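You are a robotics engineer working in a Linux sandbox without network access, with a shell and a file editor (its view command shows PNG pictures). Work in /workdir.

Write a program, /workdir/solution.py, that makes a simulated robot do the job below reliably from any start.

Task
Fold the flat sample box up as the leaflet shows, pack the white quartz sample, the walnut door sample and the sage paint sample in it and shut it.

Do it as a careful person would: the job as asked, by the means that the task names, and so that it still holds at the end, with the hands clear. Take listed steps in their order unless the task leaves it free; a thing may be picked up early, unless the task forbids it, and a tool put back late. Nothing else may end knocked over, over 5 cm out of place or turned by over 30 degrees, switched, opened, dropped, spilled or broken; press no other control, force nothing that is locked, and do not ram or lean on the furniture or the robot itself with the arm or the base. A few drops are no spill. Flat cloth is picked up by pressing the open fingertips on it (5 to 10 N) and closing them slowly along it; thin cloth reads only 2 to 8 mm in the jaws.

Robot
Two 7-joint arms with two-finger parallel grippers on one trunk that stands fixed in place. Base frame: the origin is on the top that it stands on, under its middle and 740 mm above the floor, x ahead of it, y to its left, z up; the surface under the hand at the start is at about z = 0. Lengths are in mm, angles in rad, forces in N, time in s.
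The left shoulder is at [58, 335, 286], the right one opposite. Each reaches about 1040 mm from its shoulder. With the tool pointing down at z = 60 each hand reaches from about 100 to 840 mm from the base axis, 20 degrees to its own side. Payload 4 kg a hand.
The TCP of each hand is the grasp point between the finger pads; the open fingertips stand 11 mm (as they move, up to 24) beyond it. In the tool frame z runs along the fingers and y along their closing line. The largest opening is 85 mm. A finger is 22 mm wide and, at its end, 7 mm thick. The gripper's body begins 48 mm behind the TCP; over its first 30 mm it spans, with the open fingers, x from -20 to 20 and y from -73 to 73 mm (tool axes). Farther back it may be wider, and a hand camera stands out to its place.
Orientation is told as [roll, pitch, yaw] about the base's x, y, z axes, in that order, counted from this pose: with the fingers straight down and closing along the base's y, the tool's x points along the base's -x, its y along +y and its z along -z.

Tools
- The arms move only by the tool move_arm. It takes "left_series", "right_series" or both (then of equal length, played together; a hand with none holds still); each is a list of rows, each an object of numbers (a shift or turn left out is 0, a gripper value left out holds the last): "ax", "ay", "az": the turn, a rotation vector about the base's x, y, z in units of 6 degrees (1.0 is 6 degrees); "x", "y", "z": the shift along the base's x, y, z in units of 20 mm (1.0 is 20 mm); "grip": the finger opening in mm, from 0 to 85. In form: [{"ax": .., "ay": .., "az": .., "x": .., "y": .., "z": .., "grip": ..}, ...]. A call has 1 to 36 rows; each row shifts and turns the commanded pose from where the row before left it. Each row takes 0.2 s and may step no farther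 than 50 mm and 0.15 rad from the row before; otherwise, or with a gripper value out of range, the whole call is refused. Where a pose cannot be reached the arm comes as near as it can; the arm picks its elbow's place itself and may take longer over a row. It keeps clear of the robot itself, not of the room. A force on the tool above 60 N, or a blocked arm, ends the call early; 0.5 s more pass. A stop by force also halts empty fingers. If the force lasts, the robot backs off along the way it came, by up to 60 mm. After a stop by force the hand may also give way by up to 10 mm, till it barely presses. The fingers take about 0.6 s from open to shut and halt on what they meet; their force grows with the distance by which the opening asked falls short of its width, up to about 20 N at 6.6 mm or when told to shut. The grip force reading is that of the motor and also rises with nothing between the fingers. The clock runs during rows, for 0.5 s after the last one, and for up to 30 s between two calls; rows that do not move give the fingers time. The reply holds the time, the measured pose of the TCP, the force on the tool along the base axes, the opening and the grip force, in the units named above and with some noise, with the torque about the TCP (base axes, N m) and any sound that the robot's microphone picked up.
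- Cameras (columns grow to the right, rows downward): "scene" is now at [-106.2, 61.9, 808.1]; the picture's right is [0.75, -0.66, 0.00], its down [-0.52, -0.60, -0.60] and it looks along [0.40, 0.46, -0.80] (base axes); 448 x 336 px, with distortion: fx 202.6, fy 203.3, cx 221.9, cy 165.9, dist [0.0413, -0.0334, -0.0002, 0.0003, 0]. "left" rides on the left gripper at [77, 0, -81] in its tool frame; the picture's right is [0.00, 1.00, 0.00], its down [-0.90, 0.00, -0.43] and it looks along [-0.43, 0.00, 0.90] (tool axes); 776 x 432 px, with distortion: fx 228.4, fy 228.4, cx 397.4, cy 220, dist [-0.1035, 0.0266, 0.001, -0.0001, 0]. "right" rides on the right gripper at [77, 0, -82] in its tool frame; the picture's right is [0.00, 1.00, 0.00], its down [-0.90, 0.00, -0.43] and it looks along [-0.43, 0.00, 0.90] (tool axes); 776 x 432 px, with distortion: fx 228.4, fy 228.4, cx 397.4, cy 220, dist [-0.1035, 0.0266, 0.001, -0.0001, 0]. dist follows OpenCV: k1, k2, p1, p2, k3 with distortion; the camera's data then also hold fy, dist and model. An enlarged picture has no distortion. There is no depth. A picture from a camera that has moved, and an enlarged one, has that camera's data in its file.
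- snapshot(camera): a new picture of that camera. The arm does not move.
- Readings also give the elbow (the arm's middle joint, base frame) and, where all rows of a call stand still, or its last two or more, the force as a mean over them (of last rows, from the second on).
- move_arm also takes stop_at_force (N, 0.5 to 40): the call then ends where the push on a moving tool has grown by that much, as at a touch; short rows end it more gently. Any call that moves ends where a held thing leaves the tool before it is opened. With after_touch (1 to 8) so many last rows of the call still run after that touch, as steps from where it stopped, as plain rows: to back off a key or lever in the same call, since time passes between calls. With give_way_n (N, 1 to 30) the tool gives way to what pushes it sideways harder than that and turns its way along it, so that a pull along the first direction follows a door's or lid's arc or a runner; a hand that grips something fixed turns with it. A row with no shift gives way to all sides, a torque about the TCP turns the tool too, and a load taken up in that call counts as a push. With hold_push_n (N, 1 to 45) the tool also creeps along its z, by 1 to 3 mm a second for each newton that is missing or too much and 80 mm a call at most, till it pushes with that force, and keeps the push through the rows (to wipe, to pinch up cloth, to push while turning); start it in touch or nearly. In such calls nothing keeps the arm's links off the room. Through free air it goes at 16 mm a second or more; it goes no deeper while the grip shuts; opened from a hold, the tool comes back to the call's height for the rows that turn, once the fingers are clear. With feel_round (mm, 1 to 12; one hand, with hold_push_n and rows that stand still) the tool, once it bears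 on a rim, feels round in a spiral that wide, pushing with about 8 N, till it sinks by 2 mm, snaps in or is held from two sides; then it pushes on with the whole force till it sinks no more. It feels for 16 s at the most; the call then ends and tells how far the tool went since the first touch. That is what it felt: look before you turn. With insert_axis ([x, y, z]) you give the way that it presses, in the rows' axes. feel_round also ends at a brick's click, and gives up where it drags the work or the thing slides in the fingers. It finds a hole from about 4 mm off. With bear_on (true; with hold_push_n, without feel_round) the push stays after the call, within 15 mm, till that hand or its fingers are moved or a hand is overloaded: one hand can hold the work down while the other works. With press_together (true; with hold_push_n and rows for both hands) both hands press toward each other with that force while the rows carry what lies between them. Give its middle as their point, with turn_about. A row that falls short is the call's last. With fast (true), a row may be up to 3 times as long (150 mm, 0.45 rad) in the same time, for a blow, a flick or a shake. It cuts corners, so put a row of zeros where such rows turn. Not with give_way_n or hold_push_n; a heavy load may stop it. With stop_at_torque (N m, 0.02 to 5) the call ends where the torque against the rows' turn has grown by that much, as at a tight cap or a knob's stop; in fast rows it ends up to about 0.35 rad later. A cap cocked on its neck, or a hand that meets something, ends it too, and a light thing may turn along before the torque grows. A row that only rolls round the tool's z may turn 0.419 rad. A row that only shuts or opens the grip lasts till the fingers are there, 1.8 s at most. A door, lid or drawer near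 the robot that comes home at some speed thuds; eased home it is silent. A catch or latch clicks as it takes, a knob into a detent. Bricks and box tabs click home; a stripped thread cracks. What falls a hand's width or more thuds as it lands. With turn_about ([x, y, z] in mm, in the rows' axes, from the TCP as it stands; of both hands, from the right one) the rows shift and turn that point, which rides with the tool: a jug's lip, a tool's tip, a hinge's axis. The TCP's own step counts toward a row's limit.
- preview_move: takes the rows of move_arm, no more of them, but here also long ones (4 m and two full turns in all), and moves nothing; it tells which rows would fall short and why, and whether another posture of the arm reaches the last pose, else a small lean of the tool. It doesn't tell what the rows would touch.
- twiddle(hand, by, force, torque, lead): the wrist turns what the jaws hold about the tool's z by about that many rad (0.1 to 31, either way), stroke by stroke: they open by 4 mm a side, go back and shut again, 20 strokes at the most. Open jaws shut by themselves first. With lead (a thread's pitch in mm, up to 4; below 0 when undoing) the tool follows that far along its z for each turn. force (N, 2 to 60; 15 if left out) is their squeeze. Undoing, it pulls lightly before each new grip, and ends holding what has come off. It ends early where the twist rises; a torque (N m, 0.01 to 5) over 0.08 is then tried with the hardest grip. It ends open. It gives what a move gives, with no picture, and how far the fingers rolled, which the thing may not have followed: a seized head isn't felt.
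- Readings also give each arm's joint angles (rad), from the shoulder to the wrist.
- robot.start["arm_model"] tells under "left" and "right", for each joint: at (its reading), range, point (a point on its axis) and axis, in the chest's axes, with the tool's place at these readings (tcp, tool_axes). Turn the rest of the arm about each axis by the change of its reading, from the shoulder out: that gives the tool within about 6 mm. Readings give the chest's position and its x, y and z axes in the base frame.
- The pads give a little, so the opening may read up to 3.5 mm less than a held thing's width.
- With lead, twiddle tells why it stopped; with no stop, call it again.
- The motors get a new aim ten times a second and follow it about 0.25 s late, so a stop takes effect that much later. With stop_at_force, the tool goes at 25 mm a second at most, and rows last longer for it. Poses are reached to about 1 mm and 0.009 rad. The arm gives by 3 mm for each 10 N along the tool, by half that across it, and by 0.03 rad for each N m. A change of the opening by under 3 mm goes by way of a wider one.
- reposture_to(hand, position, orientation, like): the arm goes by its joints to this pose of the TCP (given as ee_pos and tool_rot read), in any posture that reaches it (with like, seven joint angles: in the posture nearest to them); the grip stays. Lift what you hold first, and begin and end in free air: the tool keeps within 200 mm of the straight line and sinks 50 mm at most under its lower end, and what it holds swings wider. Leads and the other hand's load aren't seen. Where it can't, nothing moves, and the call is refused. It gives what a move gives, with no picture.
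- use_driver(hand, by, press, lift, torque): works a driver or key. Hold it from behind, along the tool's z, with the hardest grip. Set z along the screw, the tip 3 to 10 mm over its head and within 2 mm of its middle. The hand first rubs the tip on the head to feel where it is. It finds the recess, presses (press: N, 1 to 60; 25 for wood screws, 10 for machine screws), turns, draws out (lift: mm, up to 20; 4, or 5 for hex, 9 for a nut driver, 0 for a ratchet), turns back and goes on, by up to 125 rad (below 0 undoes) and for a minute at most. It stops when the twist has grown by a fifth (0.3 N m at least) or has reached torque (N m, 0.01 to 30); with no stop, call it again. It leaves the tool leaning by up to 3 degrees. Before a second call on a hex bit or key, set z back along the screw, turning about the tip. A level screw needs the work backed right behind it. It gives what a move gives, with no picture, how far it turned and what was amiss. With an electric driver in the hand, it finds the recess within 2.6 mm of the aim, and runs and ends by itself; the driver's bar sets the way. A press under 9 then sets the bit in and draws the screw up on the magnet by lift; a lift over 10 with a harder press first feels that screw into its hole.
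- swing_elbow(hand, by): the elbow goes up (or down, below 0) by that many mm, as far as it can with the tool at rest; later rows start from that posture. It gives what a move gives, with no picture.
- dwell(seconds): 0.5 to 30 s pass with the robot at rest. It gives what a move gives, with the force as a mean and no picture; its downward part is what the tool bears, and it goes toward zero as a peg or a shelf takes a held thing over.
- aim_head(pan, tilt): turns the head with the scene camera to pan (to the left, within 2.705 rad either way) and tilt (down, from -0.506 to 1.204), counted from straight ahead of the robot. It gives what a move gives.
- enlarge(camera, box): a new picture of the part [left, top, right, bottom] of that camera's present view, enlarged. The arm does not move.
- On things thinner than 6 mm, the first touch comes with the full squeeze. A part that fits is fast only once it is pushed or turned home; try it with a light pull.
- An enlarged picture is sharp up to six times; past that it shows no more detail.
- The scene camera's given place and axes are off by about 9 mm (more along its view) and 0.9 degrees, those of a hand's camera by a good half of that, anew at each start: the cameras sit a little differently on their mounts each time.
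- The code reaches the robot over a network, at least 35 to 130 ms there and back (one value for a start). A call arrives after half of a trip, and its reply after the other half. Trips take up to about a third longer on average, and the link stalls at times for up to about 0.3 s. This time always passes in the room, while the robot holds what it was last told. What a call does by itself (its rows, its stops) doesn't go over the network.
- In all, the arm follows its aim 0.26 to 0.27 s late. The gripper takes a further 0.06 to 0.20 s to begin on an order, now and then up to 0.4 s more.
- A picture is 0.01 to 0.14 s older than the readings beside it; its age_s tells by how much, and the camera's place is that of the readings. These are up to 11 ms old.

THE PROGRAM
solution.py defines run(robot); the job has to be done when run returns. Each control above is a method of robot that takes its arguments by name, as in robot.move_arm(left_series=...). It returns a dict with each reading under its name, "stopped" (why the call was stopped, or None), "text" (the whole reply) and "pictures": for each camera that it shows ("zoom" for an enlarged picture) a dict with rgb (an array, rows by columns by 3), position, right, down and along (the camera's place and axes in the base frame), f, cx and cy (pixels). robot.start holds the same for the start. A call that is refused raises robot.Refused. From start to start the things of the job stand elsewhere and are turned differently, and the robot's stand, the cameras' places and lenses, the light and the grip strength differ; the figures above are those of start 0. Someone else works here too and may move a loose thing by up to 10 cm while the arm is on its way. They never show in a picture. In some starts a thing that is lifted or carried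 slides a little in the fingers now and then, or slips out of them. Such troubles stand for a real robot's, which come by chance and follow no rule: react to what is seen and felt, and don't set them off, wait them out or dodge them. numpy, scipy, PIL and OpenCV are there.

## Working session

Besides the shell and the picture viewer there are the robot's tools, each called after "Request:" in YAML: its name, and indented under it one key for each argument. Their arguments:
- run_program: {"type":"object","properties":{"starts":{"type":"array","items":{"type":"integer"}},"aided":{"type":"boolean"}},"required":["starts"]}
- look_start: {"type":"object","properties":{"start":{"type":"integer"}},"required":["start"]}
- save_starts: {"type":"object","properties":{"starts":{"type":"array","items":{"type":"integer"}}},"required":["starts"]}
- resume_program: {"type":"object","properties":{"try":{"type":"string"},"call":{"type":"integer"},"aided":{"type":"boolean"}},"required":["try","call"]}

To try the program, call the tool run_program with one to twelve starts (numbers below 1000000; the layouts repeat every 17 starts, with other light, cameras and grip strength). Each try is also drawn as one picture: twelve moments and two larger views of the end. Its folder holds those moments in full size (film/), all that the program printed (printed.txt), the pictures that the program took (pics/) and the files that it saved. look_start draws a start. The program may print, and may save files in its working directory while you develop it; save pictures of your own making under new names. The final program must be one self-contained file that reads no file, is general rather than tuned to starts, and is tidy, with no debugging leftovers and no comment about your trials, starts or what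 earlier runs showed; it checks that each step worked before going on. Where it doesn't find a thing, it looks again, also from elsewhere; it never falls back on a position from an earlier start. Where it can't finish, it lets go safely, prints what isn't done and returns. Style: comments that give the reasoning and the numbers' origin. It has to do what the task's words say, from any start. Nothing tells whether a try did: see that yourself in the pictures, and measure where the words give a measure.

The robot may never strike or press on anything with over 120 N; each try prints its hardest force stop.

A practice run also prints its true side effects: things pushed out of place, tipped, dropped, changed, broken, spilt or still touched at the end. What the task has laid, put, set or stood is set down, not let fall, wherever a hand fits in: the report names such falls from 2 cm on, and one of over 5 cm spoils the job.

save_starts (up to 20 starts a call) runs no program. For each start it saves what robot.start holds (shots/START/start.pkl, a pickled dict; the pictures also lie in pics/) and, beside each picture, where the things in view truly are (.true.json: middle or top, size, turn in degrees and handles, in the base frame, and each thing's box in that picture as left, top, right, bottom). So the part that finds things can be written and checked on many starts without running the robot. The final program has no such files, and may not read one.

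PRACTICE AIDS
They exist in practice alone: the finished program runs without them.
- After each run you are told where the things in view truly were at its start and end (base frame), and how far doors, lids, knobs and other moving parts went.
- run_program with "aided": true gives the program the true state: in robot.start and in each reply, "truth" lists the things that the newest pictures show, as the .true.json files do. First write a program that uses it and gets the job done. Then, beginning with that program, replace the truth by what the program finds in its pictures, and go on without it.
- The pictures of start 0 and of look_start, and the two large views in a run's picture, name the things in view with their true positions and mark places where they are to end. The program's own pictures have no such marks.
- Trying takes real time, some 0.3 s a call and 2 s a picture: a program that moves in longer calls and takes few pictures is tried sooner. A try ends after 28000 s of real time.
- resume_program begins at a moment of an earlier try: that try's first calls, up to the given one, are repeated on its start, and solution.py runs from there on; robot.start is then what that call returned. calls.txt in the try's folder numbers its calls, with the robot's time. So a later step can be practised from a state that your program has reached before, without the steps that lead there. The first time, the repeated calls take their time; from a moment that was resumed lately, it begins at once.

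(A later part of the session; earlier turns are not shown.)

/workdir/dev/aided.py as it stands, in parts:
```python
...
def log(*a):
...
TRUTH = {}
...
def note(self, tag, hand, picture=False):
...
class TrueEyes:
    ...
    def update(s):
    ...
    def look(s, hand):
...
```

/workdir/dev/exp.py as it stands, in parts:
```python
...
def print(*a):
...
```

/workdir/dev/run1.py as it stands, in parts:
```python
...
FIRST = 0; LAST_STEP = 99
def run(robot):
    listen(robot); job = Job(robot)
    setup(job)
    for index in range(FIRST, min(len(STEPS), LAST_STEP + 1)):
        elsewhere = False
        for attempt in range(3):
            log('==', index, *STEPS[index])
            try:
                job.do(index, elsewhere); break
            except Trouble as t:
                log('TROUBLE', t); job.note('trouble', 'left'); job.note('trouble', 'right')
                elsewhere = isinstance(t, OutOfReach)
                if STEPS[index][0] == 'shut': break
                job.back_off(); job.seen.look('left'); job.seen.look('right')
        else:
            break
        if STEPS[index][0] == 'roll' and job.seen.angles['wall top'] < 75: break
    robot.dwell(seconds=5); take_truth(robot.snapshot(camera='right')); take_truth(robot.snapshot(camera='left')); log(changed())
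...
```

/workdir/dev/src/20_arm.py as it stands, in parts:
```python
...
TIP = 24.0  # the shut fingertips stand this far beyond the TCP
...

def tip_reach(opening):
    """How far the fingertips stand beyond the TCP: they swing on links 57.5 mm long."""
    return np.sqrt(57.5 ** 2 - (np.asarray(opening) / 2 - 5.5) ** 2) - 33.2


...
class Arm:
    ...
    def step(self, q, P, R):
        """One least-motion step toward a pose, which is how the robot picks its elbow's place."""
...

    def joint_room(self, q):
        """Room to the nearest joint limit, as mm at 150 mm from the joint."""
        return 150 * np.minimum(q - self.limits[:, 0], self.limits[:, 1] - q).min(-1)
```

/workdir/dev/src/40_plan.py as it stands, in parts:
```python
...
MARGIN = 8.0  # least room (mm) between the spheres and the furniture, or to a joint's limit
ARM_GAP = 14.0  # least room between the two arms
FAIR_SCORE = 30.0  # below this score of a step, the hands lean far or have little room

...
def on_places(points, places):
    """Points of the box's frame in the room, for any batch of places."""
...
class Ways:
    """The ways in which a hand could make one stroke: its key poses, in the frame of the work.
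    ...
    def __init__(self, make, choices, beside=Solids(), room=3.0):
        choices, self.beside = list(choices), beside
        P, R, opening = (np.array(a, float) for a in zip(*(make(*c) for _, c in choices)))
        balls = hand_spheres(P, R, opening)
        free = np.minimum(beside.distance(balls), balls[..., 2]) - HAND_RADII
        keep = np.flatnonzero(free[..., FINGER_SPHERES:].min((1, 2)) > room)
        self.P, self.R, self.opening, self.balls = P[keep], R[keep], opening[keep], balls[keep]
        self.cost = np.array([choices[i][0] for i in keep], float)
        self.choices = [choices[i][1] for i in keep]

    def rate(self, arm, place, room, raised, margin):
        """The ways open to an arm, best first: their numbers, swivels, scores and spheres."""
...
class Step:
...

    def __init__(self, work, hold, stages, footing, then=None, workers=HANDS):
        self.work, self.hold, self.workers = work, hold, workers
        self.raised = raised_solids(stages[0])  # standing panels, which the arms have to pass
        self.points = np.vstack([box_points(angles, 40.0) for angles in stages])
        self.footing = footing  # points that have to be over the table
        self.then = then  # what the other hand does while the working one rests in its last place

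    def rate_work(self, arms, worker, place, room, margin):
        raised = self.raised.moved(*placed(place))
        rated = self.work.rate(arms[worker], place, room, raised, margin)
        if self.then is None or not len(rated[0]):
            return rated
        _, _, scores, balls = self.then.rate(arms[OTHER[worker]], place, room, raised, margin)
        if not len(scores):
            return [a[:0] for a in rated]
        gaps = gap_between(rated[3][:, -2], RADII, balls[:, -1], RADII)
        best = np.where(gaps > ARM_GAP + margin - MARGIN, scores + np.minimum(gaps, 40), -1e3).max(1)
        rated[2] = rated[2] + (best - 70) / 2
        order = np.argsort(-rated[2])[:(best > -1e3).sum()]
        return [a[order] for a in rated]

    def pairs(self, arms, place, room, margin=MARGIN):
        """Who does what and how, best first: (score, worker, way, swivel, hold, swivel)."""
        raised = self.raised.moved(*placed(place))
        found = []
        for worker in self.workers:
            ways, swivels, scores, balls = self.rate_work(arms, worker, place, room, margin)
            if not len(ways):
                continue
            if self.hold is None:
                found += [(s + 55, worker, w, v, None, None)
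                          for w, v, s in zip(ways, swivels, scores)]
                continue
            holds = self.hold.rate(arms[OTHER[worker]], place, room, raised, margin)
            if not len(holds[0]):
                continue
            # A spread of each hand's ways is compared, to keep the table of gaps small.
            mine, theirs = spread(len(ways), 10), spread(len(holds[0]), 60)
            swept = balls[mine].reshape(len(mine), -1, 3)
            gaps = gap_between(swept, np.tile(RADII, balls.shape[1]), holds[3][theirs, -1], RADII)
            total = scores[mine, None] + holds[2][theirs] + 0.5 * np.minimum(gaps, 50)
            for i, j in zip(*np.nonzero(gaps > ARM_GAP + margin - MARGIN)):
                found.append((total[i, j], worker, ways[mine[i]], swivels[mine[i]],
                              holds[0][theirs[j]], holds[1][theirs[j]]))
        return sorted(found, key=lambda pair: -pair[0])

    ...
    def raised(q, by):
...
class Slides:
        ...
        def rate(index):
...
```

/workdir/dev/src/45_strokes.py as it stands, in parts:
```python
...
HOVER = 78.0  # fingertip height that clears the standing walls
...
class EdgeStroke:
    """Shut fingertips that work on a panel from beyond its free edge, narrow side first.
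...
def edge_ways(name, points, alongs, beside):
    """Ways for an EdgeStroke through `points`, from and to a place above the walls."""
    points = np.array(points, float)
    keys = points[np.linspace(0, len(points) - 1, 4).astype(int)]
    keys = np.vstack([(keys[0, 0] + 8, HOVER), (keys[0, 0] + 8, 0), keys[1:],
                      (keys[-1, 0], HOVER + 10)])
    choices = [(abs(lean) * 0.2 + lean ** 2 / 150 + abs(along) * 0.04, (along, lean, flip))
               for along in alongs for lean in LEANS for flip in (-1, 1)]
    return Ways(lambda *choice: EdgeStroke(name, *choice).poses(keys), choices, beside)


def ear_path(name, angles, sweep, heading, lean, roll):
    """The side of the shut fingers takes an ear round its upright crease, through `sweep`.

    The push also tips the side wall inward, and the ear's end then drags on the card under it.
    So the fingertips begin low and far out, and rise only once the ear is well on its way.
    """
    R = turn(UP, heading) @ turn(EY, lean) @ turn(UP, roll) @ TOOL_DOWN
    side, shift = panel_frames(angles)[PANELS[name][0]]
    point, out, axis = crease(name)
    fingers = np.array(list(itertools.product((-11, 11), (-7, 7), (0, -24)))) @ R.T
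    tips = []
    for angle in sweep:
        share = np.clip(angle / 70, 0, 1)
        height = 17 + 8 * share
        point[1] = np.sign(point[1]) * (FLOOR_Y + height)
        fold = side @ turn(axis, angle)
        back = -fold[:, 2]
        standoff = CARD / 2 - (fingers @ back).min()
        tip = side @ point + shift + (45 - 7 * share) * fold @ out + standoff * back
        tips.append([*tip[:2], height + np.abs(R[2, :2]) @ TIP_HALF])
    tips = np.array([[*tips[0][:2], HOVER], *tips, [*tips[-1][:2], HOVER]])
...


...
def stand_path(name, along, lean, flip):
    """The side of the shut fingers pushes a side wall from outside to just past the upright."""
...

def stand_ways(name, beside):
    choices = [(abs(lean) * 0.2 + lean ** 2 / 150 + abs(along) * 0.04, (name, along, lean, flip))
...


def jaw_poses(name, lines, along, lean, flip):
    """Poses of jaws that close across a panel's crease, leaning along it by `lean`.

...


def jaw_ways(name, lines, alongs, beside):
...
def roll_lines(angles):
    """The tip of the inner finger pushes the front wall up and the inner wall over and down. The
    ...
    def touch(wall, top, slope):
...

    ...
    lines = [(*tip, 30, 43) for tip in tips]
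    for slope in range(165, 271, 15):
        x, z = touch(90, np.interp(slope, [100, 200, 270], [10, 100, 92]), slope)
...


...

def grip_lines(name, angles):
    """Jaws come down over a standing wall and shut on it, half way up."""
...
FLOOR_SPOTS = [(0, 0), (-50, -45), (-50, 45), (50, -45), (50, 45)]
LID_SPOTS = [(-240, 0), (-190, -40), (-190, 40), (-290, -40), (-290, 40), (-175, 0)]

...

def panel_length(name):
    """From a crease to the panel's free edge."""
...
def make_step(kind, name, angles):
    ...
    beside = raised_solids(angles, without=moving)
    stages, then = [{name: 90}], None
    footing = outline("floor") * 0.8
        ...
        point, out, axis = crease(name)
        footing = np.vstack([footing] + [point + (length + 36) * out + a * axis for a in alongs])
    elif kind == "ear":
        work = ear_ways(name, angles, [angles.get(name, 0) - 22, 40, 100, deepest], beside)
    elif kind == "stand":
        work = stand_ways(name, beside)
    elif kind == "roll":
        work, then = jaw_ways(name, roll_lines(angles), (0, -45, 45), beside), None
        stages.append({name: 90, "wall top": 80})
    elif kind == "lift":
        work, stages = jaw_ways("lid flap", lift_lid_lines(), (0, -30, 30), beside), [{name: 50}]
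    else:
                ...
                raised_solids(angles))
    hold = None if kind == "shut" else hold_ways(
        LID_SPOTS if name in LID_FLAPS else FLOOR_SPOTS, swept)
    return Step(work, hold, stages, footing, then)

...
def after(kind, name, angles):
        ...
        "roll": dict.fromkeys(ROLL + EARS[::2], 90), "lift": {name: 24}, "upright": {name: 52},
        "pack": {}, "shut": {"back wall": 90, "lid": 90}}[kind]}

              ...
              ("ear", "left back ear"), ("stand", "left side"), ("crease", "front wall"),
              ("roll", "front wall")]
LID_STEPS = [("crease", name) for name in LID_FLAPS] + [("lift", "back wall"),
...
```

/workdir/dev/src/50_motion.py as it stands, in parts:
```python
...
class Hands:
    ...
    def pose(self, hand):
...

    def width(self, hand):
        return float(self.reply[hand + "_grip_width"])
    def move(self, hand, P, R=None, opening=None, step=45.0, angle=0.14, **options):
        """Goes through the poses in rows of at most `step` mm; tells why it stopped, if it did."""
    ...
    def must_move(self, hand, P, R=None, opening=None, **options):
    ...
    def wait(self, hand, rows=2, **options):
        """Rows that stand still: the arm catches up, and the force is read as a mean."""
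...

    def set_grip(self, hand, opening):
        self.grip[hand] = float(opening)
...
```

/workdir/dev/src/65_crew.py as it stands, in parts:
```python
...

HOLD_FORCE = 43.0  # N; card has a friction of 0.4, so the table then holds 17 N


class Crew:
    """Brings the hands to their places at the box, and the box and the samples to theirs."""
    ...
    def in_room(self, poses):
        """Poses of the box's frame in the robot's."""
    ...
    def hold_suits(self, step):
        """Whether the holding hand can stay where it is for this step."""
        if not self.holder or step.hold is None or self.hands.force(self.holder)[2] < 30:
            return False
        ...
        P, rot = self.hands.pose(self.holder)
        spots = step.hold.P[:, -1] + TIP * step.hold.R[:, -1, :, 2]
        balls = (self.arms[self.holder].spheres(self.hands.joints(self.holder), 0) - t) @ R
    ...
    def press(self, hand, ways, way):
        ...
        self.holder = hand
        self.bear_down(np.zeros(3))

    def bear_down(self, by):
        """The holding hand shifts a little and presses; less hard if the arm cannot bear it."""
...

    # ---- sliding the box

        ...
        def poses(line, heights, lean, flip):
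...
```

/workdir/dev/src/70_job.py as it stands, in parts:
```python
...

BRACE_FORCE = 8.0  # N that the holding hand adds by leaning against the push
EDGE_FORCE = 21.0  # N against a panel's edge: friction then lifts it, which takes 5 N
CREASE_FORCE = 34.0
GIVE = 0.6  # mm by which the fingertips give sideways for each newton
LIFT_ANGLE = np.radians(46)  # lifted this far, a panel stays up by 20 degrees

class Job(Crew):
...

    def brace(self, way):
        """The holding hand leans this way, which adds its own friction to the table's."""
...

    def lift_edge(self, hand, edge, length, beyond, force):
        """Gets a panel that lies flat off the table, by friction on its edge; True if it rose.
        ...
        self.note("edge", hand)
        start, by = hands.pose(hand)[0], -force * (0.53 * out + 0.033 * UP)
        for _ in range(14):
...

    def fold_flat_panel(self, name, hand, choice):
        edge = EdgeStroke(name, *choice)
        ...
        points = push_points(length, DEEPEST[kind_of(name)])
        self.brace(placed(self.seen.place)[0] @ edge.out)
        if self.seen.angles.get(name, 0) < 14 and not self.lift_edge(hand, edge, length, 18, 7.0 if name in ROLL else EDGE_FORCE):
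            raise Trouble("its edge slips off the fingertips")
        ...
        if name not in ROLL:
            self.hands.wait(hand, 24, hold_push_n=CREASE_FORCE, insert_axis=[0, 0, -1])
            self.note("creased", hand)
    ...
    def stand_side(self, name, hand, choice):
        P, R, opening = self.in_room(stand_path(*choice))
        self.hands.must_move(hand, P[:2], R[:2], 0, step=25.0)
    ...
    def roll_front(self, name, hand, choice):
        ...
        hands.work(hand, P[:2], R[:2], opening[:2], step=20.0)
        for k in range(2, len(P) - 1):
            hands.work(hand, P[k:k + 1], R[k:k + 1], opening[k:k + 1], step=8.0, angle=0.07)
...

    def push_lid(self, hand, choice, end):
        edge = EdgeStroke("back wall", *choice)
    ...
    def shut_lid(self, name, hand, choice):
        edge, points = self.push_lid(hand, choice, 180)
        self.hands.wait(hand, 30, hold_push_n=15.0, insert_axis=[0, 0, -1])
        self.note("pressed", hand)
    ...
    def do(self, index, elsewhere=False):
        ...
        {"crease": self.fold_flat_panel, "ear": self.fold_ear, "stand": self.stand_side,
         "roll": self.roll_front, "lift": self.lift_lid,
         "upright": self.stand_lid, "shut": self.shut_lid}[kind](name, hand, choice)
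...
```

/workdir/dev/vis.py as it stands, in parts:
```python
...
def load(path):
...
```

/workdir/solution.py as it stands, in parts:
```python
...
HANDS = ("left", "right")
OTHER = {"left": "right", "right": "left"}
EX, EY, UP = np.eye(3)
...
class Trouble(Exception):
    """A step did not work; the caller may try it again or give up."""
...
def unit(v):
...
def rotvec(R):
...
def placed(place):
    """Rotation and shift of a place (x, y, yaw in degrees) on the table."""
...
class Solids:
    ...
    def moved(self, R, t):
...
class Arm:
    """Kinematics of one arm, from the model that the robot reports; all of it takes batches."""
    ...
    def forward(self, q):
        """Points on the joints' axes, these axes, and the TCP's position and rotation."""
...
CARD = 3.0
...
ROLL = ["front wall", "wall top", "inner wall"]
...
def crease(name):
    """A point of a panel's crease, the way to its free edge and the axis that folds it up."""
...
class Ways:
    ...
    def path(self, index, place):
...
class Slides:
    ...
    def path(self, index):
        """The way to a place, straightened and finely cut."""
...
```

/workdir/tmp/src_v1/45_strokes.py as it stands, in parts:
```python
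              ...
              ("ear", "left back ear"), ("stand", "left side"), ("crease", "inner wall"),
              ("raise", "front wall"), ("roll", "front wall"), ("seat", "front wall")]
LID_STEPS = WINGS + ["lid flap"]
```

```bash
cd /workdir
cat > dev/t_comp.py <<'E'
import sys, pickle; sys.path.insert(0,'/workdir')
from solution import *
from scipy.optimize import least_squares
start=pickle.load(open('shots/9/start.pkl','rb'))
arms={h:Arm(start,h) for h in HANDS}
data=pickle.load(open('runs/046_start9/comp.pkl','rb'))
def jac(arm,q):
    pts,axes,P,R=arm.forward(q); return np.concatenate([np.cross(axes,P-pts)/1000,axes],-1).T,R
def comp(p,J,R):
    k=np.array([p[0]]*4+[p[1]]*3)
    C=J@np.diag(k)@J.T
    C[:3,:3]+=R@np.diag([p[2],p[2],p[3]])@R.T/1000; C[3:,3:]+=p[4]*np.eye(3)
    return C
def res(p,show=False):
    out=[]
    for hand,rows in data:
        J,R=jac(arms[hand],rows[0]['q']); C=comp(p,J,R)
        for r in rows[1:]:
            if r['why']:
                if show: print('   stop',r['want']-rows[0]['aim'][0], r['why'][30:80])
                continue
            W=np.r_[r['F']-rows[0]['F'], np.array(r['T'])-rows[0]['T']]
            e=np.r_[r['pose'][0]-r['aim'][0]-(rows[0]['pose'][0]-rows[0]['aim'][0]), rotvec(r['pose'][1]@r['aim'][1].T)-rotvec(rows[0]['pose'][1]@rows[0]['aim'][1].T)]
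            m=C@W; m[:3]*=1000
            out.append(np.r_[e[:3]-m[:3],(e[3:]-m[3:])*200])
            if show and r is rows[-2]:
                dq=np.array([p[0]]*4+[p[1]]*3)*(J.T@W)
                print(hand,'F',W[:3].round(0),'T',W[3:].round(2),'e',e[:3].round(1),m[:3].round(1),'rot',(e[3:]*1000).round(0),(m[3:]*1000).round(0),'\n    tau',(J.T@W).round(1),'dq',(dq*1000).round(0))
    return np.concatenate(out)
s=least_squares(res,[5e-4,2e-3,.15,.3,.03],x_scale=[1e-4,1e-3,.1,.1,.01],loss='soft_l1')
np.set_printoptions(precision=5); print(s.x, np.sqrt(np.mean(s.fun**2))); res(s.x,True)
E
python3 dev/t_comp.py
```

```text
[0.00113 0.00143 0.15734 0.29558 0.02855] 0.5183795183369628
left F [-7. -6. 46.] T [-0.16  0.17  0.06] e [-0.1  0.  19.9] [ 0.6  0.1 19. ] rot [ 2. -1. -0.] [ 1. -3.  2.] 
    tau [ -0.  -13.7  -0.2   0.9  -0.    3.2  -0.1] dq [ -0. -15.  -0.   1.  -0.   5.  -0.]
left F [-16.  -2.  46.] T [-0.12  0.37  0.04] e [ 0.1 -0.1 23.9] [ 0.4  0.9 23.8] rot [5. 0. 0.] [ 5. -1.  1.] 
    tau [ -1.  -17.7  -4.6   0.1  -1.5  -4.8  -0. ] dq [ -1. -20.  -5.   0.  -2.  -7.  -0.]
left F [-14. -11.  44.] T [-0.31  0.47  0.05] e [ 3.3  1.6 31.8] [ 2.5  1.6 30.7] rot [ 9. -1.  2.] [ 5. -2.  2.] 
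    tau [ -0.3 -22.8  -4.2  -3.   -1.2  -5.8  -0.1] dq [ -0. -26.  -5.  -3.  -2.  -8.  -0.]
left F [-16.   2.  49.] T [0.05 0.14 0.08] e [ 0.1 -0.1 23.7] [-0.2 -0.5 23.9] rot [ 7. -2. -5.] [ 3. -3.  0.] 
    tau [ -0.3 -18.   -4.3   1.5  -2.3   8.1  -0.1] dq [ -0. -20.  -5.   2.  -3.  12.  -0.]
   stop [  0.   0. -28.] the force on the tool passed its limit at 60 N (th
right F [-12. -17.  45.] T [-0.52  0.53  0.  ] e [ 3.5  3.8 39.6] [ 3.1  4.2 40.7] rot [10. -7. -1.] [13. -6. -1.] 
    tau [ -0.3 -28.3   0.6  -7.3   0.9   4.    0. ] dq [ -0. -32.   1.  -8.   1.   6.   0.]
   stop [  0.   0. -44.]  the arm was blocked (hand on something outside); 
right F [ -6. -15.  26.] T [-0.24  0.04  0.  ] e [ 2.6  3.7 31.8] [ 2.8  2.8 31.2] rot [ 21. -12.   0.] [ 21. -13.  -1.] 
    tau [ -0.8 -19.4   0.1  -7.    0.4  -0.9   0.1] dq [ -1. -22.   0.  -8.   1.  -1.   0.]
   stop [  0.   0. -36.]  the arm was blocked (hand on something outside); 
right F [-2. -9. 42.] T [-0.26 -0.04 -0.04] e [ 0.   0.4 19.7] [ 0.8  0.6 19.8] rot [-3. -2.  2.] [-6. -8. -1.] 
    tau [ -0.7 -15.1  -2.5   1.5  -1.9  -8.6  -0.1] dq [ -1. -17.  -3.   2.  -3. -12.  -0.]
```

```bash
cd /workdir && sed -n 200,330p dev/src/40_plan.py
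```

```text
    def raised(q, by):
        _, _, P, R = arm.forward(q)
        P = P + np.linspace(0, by, 8)[:, None] * UP
        return arm.follow(q, P, np.broadcast_to(R, (8, 3, 3)))[0][-1]

    if free(start, goal):
        return [start, goal]
    trees = [[(start, None)], [(goal, None)]]
    for tree in trees:  # straight up is nearly always the way out
        for by in (70, 70, 80, 80):
            higher = raised(tree[-1][0], by)
            if free(tree[-1][0], higher):
                tree.append((higher, len(tree) - 1))

    def branch(tree, i):
        return [] if i is None else branch(tree, tree[i][1]) + [tree[i][0]]

    def meeting():
        for i, j in sorted(itertools.product(*(range(len(t)) for t in trees)), key=sum):
            yield i, j
        for n in range(900):
            side = n % 2
            aim = start + rng.random() * (goal - start) + rng.normal(0, 0.3 + n / 600, 7)
            near = int(np.argmin([np.abs(q - aim).max() for q, _ in trees[side]]))
            base = trees[side][near][0]
            new = base + (aim - base) * min(1, 0.5 / np.abs(aim - base).max())
            if free(base, new):
                trees[side].append((new, near))
                other = int(np.argmin([np.abs(q - new).max() for q, _ in trees[1 - side]]))
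                yield (other, len(trees[1]) - 1) if side else (len(trees[0]) - 1, other)

    for i, j in meeting():
        if free(trees[0][i][0], trees[1][j][0]):
            route = branch(trees[0], i) + branch(trees[1], j)[::-1]
            short = [0]
            while short[-1] < len(route) - 1:
                short.append(next(k for k in range(len(route) - 1, short[-1], -1)
                                  if k == short[-1] + 1 or free(route[short[-1]], route[k])))
            return [route[k] for k in short]
    return None


class Slides:
    """All the places to which the box can be slid from where it lies, and the shortest ways."""

    CELL, TURN = 20.0, 7.5
    ARM = 3.5  # mm of travel that count as much as a degree of turn
    FLOOR = np.array([(x, y, 0) for x in (-60, 60) for y in (-60, 60)], float)

    def __init__(self, room, angles, place):
        self.room, self.points = room, box_points(angles, 36.0)
        count = np.array([61, 61, round(360 / self.TURN)])
        origin = (30, 30, 0)
        cells = np.stack(np.indices(count), -1) - origin
        self.places = (place + cells * [self.CELL, self.CELL, self.TURN]).reshape(-1, 3)
        self.coarse = (cells % 2 == 0).all(-1).ravel()
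        self.start = np.ravel_multi_index(origin, count)
        middles = self.places * [1, 1, 0]
        maybe = np.flatnonzero((room.on_table(middles) > 60)
                               & (room.furniture.distance(middles) > FLOOR_Y))
        self.gaps = np.full(len(self.places), -1.0)
        for part in np.array_split(maybe, len(maybe) // 4000 + 1):
            self.gaps[part] = self.gap(self.places[part])
        self.gaps[self.start] = max(self.gaps[self.start], 5.0)
        toll = 1 + np.clip(30 - self.gaps, 0, None) ** 2 / 60
        number, rows, columns, costs = np.arange(len(toll)).reshape(count), [], [], []
        for move in itertools.product((-1, 0, 1), repeat=3):
            if move > (0, 0, 0):
                inner = (slice(1, -1), slice(1, -1))
                a, b = number[inner].ravel(), np.roll(number, move, (0, 1, 2))[inner].ravel()
                free = np.minimum(self.gaps[a], self.gaps[b]) > 4
                length = np.linalg.norm(np.multiply(move, [self.CELL, self.CELL, self.TURN * self.ARM]))
                rows.append(a[free])
                columns.append(b[free])
                costs.append(length * (toll[a[free]] + toll[b[free]]) / 2)
        graph = sparse.csr_matrix((np.concatenate(costs), (np.concatenate(rows), np.concatenate(columns))),
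                                  shape=(len(toll),) * 2)
        self.costs, self.before = csgraph.dijkstra(graph, False, self.start, True)

    def gap(self, places):
        footing = self.room.on_table(on_places(self.FLOOR, places)).min(-1)
        return np.minimum(self.room.box_gap(self.points, places), footing)

    def line(self, a, b):
        size = np.linalg.norm((b - a) * [1, 1, self.ARM])
        return np.linspace(a, b, int(size / 15) + 2)

    def path(self, index):
        """The way to a place, straightened and finely cut."""
        cells = [index]
        while cells[0] != self.start:
            cells.insert(0, self.before[cells[0]])
        places = self.places[cells]
        places[:, 2] = np.degrees(np.unwrap(np.radians(places[:, 2])))
        path, i = [places[:1]], 0
        while i < len(cells) - 1:
            j = next(j for j in range(len(cells) - 1, i, -1) if j == i + 1
                     or self.gap(self.line(places[i], places[j])).min()
                     > min(self.gaps[cells[i:j + 1]].min() - 2, 22))
            path.append(self.line(places[i], places[j])[1:])
            i = j
        return np.vstack(path)

    def best_for(self, steps, arms, elsewhere):
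        """The place that suits the first step and as many after it as can be, or None."""
        def rate(index):
            scores = []
            for step in steps:
                score = step.score(arms, self.places[index], self.room, 2 * MARGIN)
                if score is None or scores and score < FAIR_SCORE:
                    break
                scores.append(score)
            if not scores:
                return None
            return 7 * len(scores) + min(scores) + np.mean(scores) / 2 - self.costs[index] / 60

        reached = np.isfinite(self.costs) & (self.gaps > 14) & (self.costs >= 50 * elsewhere)
        worth = {i: rate(i) for i in np.flatnonzero(reached & self.coarse)}
        for _ in range(2):  # then the finer cells round the best ones
            found = sorted((i for i in worth if worth[i] is not None), key=worth.get)
            for best in found[-3:]:
                apart = np.abs(self.places - self.places[best])
                near = (apart[:, :2].max(1) < 1.5 * self.CELL) & (np.abs(wrap(apart[:, 2])) < 1.5 * self.TURN)
                worth.update({i: rate(i) for i in np.flatnonzero(near & reached) if i not in worth})
        return max((i for i in worth if worth[i] is not None), key=worth.get, default=None)
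```

```bash
cd /workdir && python3 - <<'E'
def edit(p, *pairs):
    s=open(p).read()
    for a,b in pairs:
        if isinstance(a,tuple):
            i=s.index(a[0]); j=s.index(a[1],i); s=s[:i]+b+s[j:]
        else:
            assert a in s,(p,a); s=s.replace(a,b)
    open(p,'w').write(s)
open('dev/ed.py','w').write('''def edit(p, *pairs):
    p='/workdir/dev/src/'+p if '/' not in p else p
    s=open(p).read()
    for a,b in pairs:
        if isinstance(a,tuple):
            i=s.index(a[0]); j=s.index(a[1],i) if a[1] else len(s); s=s[:i]+b+s[j:]
        else:
            assert a in s,(p,a); s=s.replace(a,b)
    open(p,'w').write(s)
''')
edit('dev/src/20_arm.py',
('''

def tip_reach''','''
# How far the joints give (mm per N and square mm of lever), measured by pressing on a table, and
# how far the tool does (mm per N). The robot calls an arm blocked once its joints give by 27 mm.
JOINT_GIVE = np.array([1.13] * 4 + [1.43] * 3) * 1e-6
TOOL_GIVE = np.array([0.15, 0.15, 0.3])
MOST_GIVE = 23.0


def tip_reach'''),
('''    def joint_room(self, q):''','''    def give(self, q):
        """The matrices that turn a force on the TCP into its shift: of the joints, and in all."""
        points, axes, at, rot = self.forward(q)
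        J = np.cross(axes, at - points)
        joints = J.T @ (JOINT_GIVE[:, None] * J)
        return joints, joints + rot @ np.diag(TOOL_GIVE) @ rot.T

    def bearable(self, P):
        """Roughly the most that the arm can press down with there: the shoulder and elbow give."""
        levers = ((P - self.shoulder)[..., :2] ** 2).sum(-1) + 350 ** 2
        return MOST_GIVE / (JOINT_GIVE[0] * levers)

    def joint_room(self, q):'''))
edit('dev/src/40_plan.py',
('''FAIR_SCORE = 30.0 ''','''HOLD_FORCE = 40.0  # N with which one hand holds the box down, if its arm can bear that
FAIR_SCORE = 30.0 '''),
('footing, then=None, workers','footing, shove=None, workers'),
('''        self.then = then  # what the other hand does while the working one rests in its last place
''','''        self.shove = shove  # the force (box's frame) that the work puts on the box, if it matters
'''),
(('    def rate_work(','    def pairs('),'''    def rate_work(self, arms, worker, place, room, margin):
        return self.work.rate(arms[worker], place, room, self.raised.moved(*placed(place)), margin)

    def spare_hold(self, arm, place, ways, holds):
        """By how much (N) friction outdoes the shove, for these ways and holds.

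        The table and the holding fingers each hold 0.4 of the push; less off the shove's line,
        since the box then turns.
        """
        size = np.linalg.norm(self.shove)
        across = np.cross(UP, self.shove / size)
        offset = np.abs(self.work.tips[ways, 1, None] - self.hold.tips[holds, -1]) @ np.abs(across)
        push = np.minimum(arm.bearable(on_places(self.hold.P[holds, -1], place)), HOLD_FORCE)
        return 0.8 * push / (1 + offset / 110) - size

'''),
('''            for i, j in zip(*np.nonzero(gaps > ARM_GAP + margin - MARGIN)):
''','''            fits = gaps > ARM_GAP + margin - MARGIN
            if self.shove is not None:
                spare = self.spare_hold(arms[OTHER[worker]], place, ways[mine], holds[0][theirs])
                total, fits = total - 2 * np.clip(10 - spare, 0, None), fits & (spare > 1)
            for i, j in zip(*np.nonzero(fits)):
'''),
('''        self.cost = np.array([choices''','''        self.tips = self.P + TIP * self.R[..., 2]
        self.cost = np.array([choices'''))
edit('dev/src/45_strokes.py',
(('    for slope in range(165, 271, 15):','def grip_lines'),'''    for slope in range(165, 226, 15):
        x, z = touch(90, min(slope - 100, 96), slope)
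        tilt = np.interp(slope, [195, 255], [30, 0])
        outer = np.interp(slope, [165, 195], [6, CARD / 2])
        opening = (outer - x) / np.cos(np.radians(tilt))
        lines.append((outer, z - opening * np.sin(np.radians(tilt)), tilt, opening))
    # The tabs scrape over the floor before they reach their slots. The pads would hold the inner
    # wall down on it, so they shut on its very end.
    return lines + [(1.5, 15, 10, 29), (1.5, 7, 0, 26), (1.5, 7, 0, 10), (11.5, HOVER + 5, 0, 30)]


def seat_path(along, lean, flip):
    """The end of the shut fingers comes down across the wall top."""
    return EdgeStroke("front wall", along, lean, flip).poses([(-15.5, 88), (-15.5, 55)])


'''),
(('def stand_ways','def jaw_poses'),'''def finger_ways(make, alongs, beside):
    """Ways for a stroke that may be made anywhere along a crease, and leaning along it."""
    return Ways(make, [(abs(lean) * 0.2 + lean ** 2 / 150 + abs(along) * 0.04, (along, lean, flip))
                       for along in alongs for lean in LEANS for flip in (-1, 1)], beside)


'''),
(('''    choices = [(abs(lean) * 0.2 + lean ** 2 / 150 + abs(along) * 0.04, (along, lean, flip))
               for along in alongs''','def ear_path'),'''    return finger_ways(lambda *choice: EdgeStroke(name, *choice).poses(keys), alongs, beside)


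'''),
('stages, then = [{name: 90}], None','stages, shove = [{name: 90}], None'),
('''for a in alongs])
''','''for a in alongs])
        shove = -out * edge_force(name)
'''),
('work = stand_ways(name, beside)','work = finger_ways(lambda *choice: stand_path(name, *choice), (0, -55, 55), beside)'),
('work, then = jaw_ways(name, roll_lines(angles), (0, -45, 45), beside), None','work = jaw_ways(name, roll_lines(angles), (0, -45, 45), beside)'),
('''    elif kind == "lift":
''','''    elif kind == "seat":
        work = finger_ways(seat_path, (0, -40, 40), beside)
    elif kind == "lift":
'''),
('hold = None if kind == "shut" else','hold = None if kind in ("seat", "shut") else'),
('footing, then)','footing, shove)'),
('''def panel_length''','''def edge_force(name):
    """The push (N) against a flat panel's edge whose friction then lifts it.

    A crease breaks at 0.22 N m, which takes 10 N on a short panel. The long front flap needs 3 N,
    and with more than 10 N it would buckle and break the wrong crease.
    """
    return 7.0 if name in ROLL else 15.0


def panel_length'''),
('("roll", "front wall")]','("roll", "front wall"), ("seat", "front wall")]'),
('"pack": {}, ','"seat": {}, "pack": {}, '),
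('(-290, 40), (-175, 0)]','(-290, 40), (-175, 0),\n             (-250, -45), (-250, 45)]'))
edit('dev/src/50_motion.py',
('''    def width(self, hand):''','''    def give(self, hand):
        return self.arms[hand].give(self.joints(hand))[1]

    def width(self, hand):'''),
('''    def set_grip(''','''    def bear_down(self, hand, force, rows, sideways=np.zeros(3), **options):
        """Presses down with up to this force, and sideways with that; tells the force it took.

        The arm gives aslant, and pressing straight down would drag the box along. So the tool
        creeps the way that the arm gives.
        """
        joints, give = self.arms[hand].give(self.joints(hand))
        axis = unit(give @ -UP)
        force = min(force, MOST_GIVE / np.linalg.norm(joints @ UP))
        for push in force * np.array([1, 0.85, 0.7]):
            to = self.aim[hand][0] + give @ (sideways + self.force(hand) * [1, 1, 0])
            if not self.move(hand, [to] * rows, hold_push_n=float((sideways - push * UP) @ axis),
                             insert_axis=axis.tolist(), **options):
                break
        return self.force(hand)[2]

    def set_grip('''))
edit('dev/src/65_crew.py',
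(('HOLD_FORCE = 43.0','class Crew'),''),
('at work\n\n','at work\n\n'),
(('        self.bear_down(np.zeros(3))','    # ---- sliding the box'),'''        self.hold_down()

    def hold_down(self, sideways=np.zeros(3)):
        force = self.hands.bear_down(self.holder, HOLD_FORCE, 8, sideways, bear_on=True)
        self.note("bear", self.holder)
        if force < 14:
            raise Trouble("the holding hand does not bear on the box")

'''),
('''if not self.holder or step.hold is None or self.hands.force(self.holder)[2] < 30:''','''if (not self.holder or step.hold is None or self.hands.force(self.holder)[2] < 18
                or step.shove is not None and np.linalg.norm(step.shove) > 10):'''),
('spots = step.hold.P[:, -1] + TIP * step.hold.R[:, -1, :, 2]','spots = step.hold.tips[:, -1]'))
edit('dev/src/70_job.py',
(('BRACE_FORCE = 8.0','LIFT_ANGLE'),'CREASE_FORCE = 25.0\nSEAT_FORCE = 30.0\n'),
(('    def brace(','    def lift_edge'),''),
(('        start, by = hands.pose','    def fold_flat_panel'),'''        start = to = hands.pose(hand)[0]
        wanted = -force * out + UP
        for _ in range(16):
            aim = hands.aim[hand][0]
            by = to - hands.pose(hand)[0] + hands.give(hand) @ (wanted + hands.force(hand))
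            hands.must_move(hand, [aim + by / 2] + [aim + by] * 3)
            self.note("lift", hand)
            at, felt = hands.pose(hand)[0], hands.force(hand)
            height, inward = (at - start)[2], (start - at) @ out
            if height < 4 and inward > 12 or hands.force(self.holder)[2] < 10:
                raise Trouble("the box slides away under the holding hand")
            angle = np.arcsin(np.clip(height / length, 0, 0.9))
            radial = np.cos(angle) * out + np.sin(angle) * UP
            push = felt @ radial
            if height > 4 and (push < 2 or angle > LIFT_ANGLE or inward > 0.4 * length):
                break
            ahead = angle + (9 if height > 4 else 4 if push > 0.75 * force else 0) / length
            to = at + length * (np.cos(ahead) * out + np.sin(ahead) * UP - radial)
            wanted = -force * radial + (push * radial - felt if height > 4 else 2 * UP)
        hands.must_move(hand, [at + 3 * radial, start + 16 * out + (height + 4) * UP], step=12.0)
        self.note("released", hand)
        return height > 4 and np.linalg.norm(felt) > 1.8

'''),
('''        self.brace(placed(self.seen.place)[0] @ edge.out)
''','''        # Leaning against the push to come, the holding hand adds its friction to the table's.
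        self.hold_down(0.22 * self.hands.force(self.holder)[2] * placed(self.seen.place)[0] @ edge.out)
'''),
('7.0 if name in ROLL else EDGE_FORCE','edge_force(name)'),
('self.hands.wait(hand, 24, hold_push_n=CREASE_FORCE, insert_axis=[0, 0, -1])','self.hands.bear_down(hand, CREASE_FORCE, 24)'),
('stand_path(*choice)','stand_path(name, *choice)'),
(('        for k in range(2, len(P) - 1):','    def push_lid'),'''        hands.work(hand, P[2:-1], R[2:-1], opening[2:-1], step=8.0, angle=0.07)
        self.note("rolled", hand)
        hands.set_grip(hand, 0)
        hands.wait(hand, 12)
        self.note("squeezed", hand)
        hands.set_grip(hand, 26)
        hands.work(hand, P[-1:], R[-1:], opening[-1:], step=20.0)

    def seat_tabs(self, name, hand, choice):
        hands = self.hands
        P, R, _ = self.in_room(seat_path(*choice))
        hands.must_move(hand, [P[0], P[1] + 8 * UP], R[0], 0, step=20.0)
        hands.move(hand, P[1] - 3 * UP, step=3.0, stop_at_force=4.0)
        hands.bear_down(hand, SEAT_FORCE, 15)
        self.note("seated", hand)
        hands.must_move(hand, P[0], step=15.0)

'''),
('"roll": self.roll_front, ','"roll": self.roll_front, "seat": self.seat_tabs, '),
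('self.hands.wait(hand, 30, hold_push_n=15.0, insert_axis=[0, 0, -1])','self.hands.bear_down(hand, 15.0, 30)'))
E
sed -i "s/job.seen.angles\['wall top'\] < 75/job.seen.angles['front wall'] < 80/" dev/run1.py
cat > dev/x2.py <<'E'
START = 9; FIRST = 11
def setup(job):
    job.seen.look('left'); job.seen.look('right')
    for n, a in {'front wall': 89.5, 'wall top': 94.9, 'inner wall': 84.3, 'left front ear': 89.5, 'right front ear': 89.5, 'left side': 91, 'right side': 91, 'left back ear': 81, 'right back ear': 74}.items():
        TRUTH.setdefault(n, {'now': a})
    job.seen.update(); log(job.seen.angles)
E
dev/build.sh dev/truthroom.py dev/aided.py dev/run1.py dev/x2.py; awk '$2>517 && $2<528' runs/046_start9/calls.txt; python3 -c "
import solution as s, numpy as np
print(np.array(s.roll_lines({'front wall':35,'wall top':5,'inner wall':1})).round(1)); print(list(enumerate(s.STEPS))[9:12])"; sed -n 1,73p dev/mock.py
```

```text
277 518.1 s move_arm
278 519.1 s move_arm
279 519.3 s snapshot
280 520.5 s move_arm
281 522.4 s move_arm
282 524.1 s move_arm
283 525.5 s reposture_to
284 526.7 s move_arm
[[159.6  62.3  30.   43. ]
 [134.6  19.   30.   43. ]
 [115.5  30.   30.   43. ]
 [ 95.   50.   30.   43. ]
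 [ 69.3  62.6  30.   43. ]
 [ 40.9  66.4  30.   43. ]
 [ 24.6  63.5  30.   43. ]
 [ 12.3  54.1  30.   43. ]
 [  6.   40.7  30.   49.2]
 [  3.8  30.9  30.   48.9]
 [  1.5  22.5  30.   45.6]
 [  1.5  22.1  22.5  39.6]
 [  1.5  21.9  15.   33. ]
 [  1.5  15.   10.   29. ]
 [  1.5   7.    0.   26. ]
 [  1.5   7.    0.   10. ]
 [ 11.5  83.    0.   30. ]]
[(9, ('roll', 'front wall')), (10, ('seat', 'front wall')), (11, ('crease', 'lid flap'))]
"""Kinematic stand-in for the robot: catches code errors and planning dead ends offline."""
import os; os.environ['OMP_NUM_THREADS']=os.environ['OPENBLAS_NUM_THREADS']='1'
import pickle, json, sys, time
os.chdir('/workdir/tmp')
src = open('/workdir/solution.py').read()
G = {'__name__': 'solution'}; exec(compile(src, '/workdir/solution.py', 'exec'), G); globals().update({k: v for k, v in G.items() if k != '__name__'})
class Mock:
    class Refused(Exception): pass
    def __init__(s, k):
        s.start = pickle.load(open(f'/workdir/shots/{k}/start.pkl', 'rb')); s.T = {}
        for c in ('scene', 'left', 'right'):
            for x in json.load(open(f'/workdir/shots/{k}/pics/000_{c}.true.json'))['things']: s.T[x['name']] = x
        s.start['truth'] = list(s.T.values()); s.start.setdefault('text', '')
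        s.arms = {h: Arm(s.start, h) for h in HANDS}; s.q = {h: np.array(s.start[h+'_joint angles']) for h in HANDS}
        s.w = {h: 85. for h in HANDS}; s.F = {h: np.zeros(3) for h in HANDS}; s.t = 0; s.calls = 0
    def set(s, name, a):
        n = 'flat sample box '+name; s.T[n] = {**s.T.get(n, {'name': n}), 'now': a}
    def reply(s, stopped=None):
        s.calls += 1; r = {'stopped': stopped, 'text': stopped or '', 'time_s': s.t, 'truth': list(s.T.values()), 'pictures': {}}
        for h in HANDS:
            _, _, P, R = s.arms[h].forward(s.q[h])
            r.update({h+'_ee_pos': P, h+'_tool_rot': Rotation.from_matrix(R@TOOL_DOWN).as_euler('xyz'), h+'_joint angles': s.q[h], h+'_ft_force': s.F[h], h+'_grip_width': s.w[h]})
        return r
    def move_arm(s, left_series=None, right_series=None, **o):
        why = None
        for h, rows in (('left', left_series), ('right', right_series)):
            if not rows: continue
            assert len(rows) <= 36
            _, _, P, R = s.arms[h].forward(s.q[h])
            for r in rows:
                d = 20*np.array([r.get(k, 0) for k in 'xyz']); v = np.radians(6)*np.array([r.get('a'+k, 0) for k in 'xyz'])
                assert np.linalg.norm(d) <= 50 and np.linalg.norm(v) <= 0.15 or o.get('fast'), (d, v)
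                P = P+d; R = Rotation.from_rotvec(v).as_matrix()@R
                for _ in range(6): s.q[h], e = s.arms[h].step(s.q[h], P, R)
                if e > 0.004 or s.arms[h].joint_room(s.q[h]) < 0: why = 'out of reach (mock)'
                if 'grip' in r: assert 0 <= r['grip'] <= 85; s.w[h] = r['grip'] or s.held
            s.F[h] = UP*o.get('hold_push_n', 0)
        s.t += 0.2*len(left_series or right_series)+0.6
        return s.reply(why or ('touch' if 'stop_at_force' in o and s.touch else None))
    touch = False; held = 0
    def reposture_to(s, hand, position, orientation, like):
        s.t += 0.8+2.86*np.abs(np.array(like)-s.q[hand]).max(); s.q[hand] = np.array(like); return s.reply()
    def snapshot(s, camera): return s.reply()
    def dwell(s, seconds): s.t += seconds; return s.reply()
def install(m):
    """Lets the mock's world follow what the program means to do."""
    if not hasattr(Job, '_do'): Job._do, Job._slide, Job._carry = Job.do, Job.slide, Job.carry
    out = []
    def do(self, index, *a):
        kind, name = STEPS[index]
        try: Job._do(self, index, *a)
        except Trouble as t: out.append(f'!!{kind} {name}: {t}'); raise
        for n, v in after(kind, name, self.seen.angles).items(): m.set(n, v)
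        self.hands.reply = m.reply(); self.seen.update(); out.append(f"{kind[:2]}{(self.holder or '-')[0]}{m.t:.0f}")
    def look(s, hand):
        b = m.T['flat sample box']
        m.T['flat sample box'] = {**b, 'centre': [*s.place[:2], 2], 'yaw': s.place[2] + 90}
        for n, v in s.samples.items(): m.T[n] = {**m.T[n], 'centre': [*v[:2], 10], 'yaw': v[2]}
        s.hands.reply = m.reply(); s.update()
    def slide(self, *a):
        m.held = 3; r = Job._slide(self, *a); m.held = 0; x, y, w = self.seen.place
        out.append(f'[{(x+y)*.707:.0f},{(x-y)*.707:.0f},{wrap(w-45):.0f}]' if self.seen.wall_d < 500 else f'[{x:.0f},{y:.0f},{w:.0f}]'); return r
    def carry(self, name, hand, *a):
        m.held = 47; r = Job._carry(self, name, hand, *a); m.held = 0
        if r: out.append(f'({name[:2]}{hand[0]})')
        return r
    Job.do, Job.slide, Job.carry, TrueEyes.look = do, slide, carry, look
    Job.lift_edge = lambda *a: True
    return out
if __name__ == '__main__':
    for k in map(int, sys.argv[1:]):
        m = Mock(k); G['TRUTH'].clear(); G['LAST'].clear(); t0 = time.time(); out = install(m)
        G['run'](m); print(k, ' '.join(out), f'calls {m.calls} cpu {time.time()-t0:.0f}', flush=True)
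```

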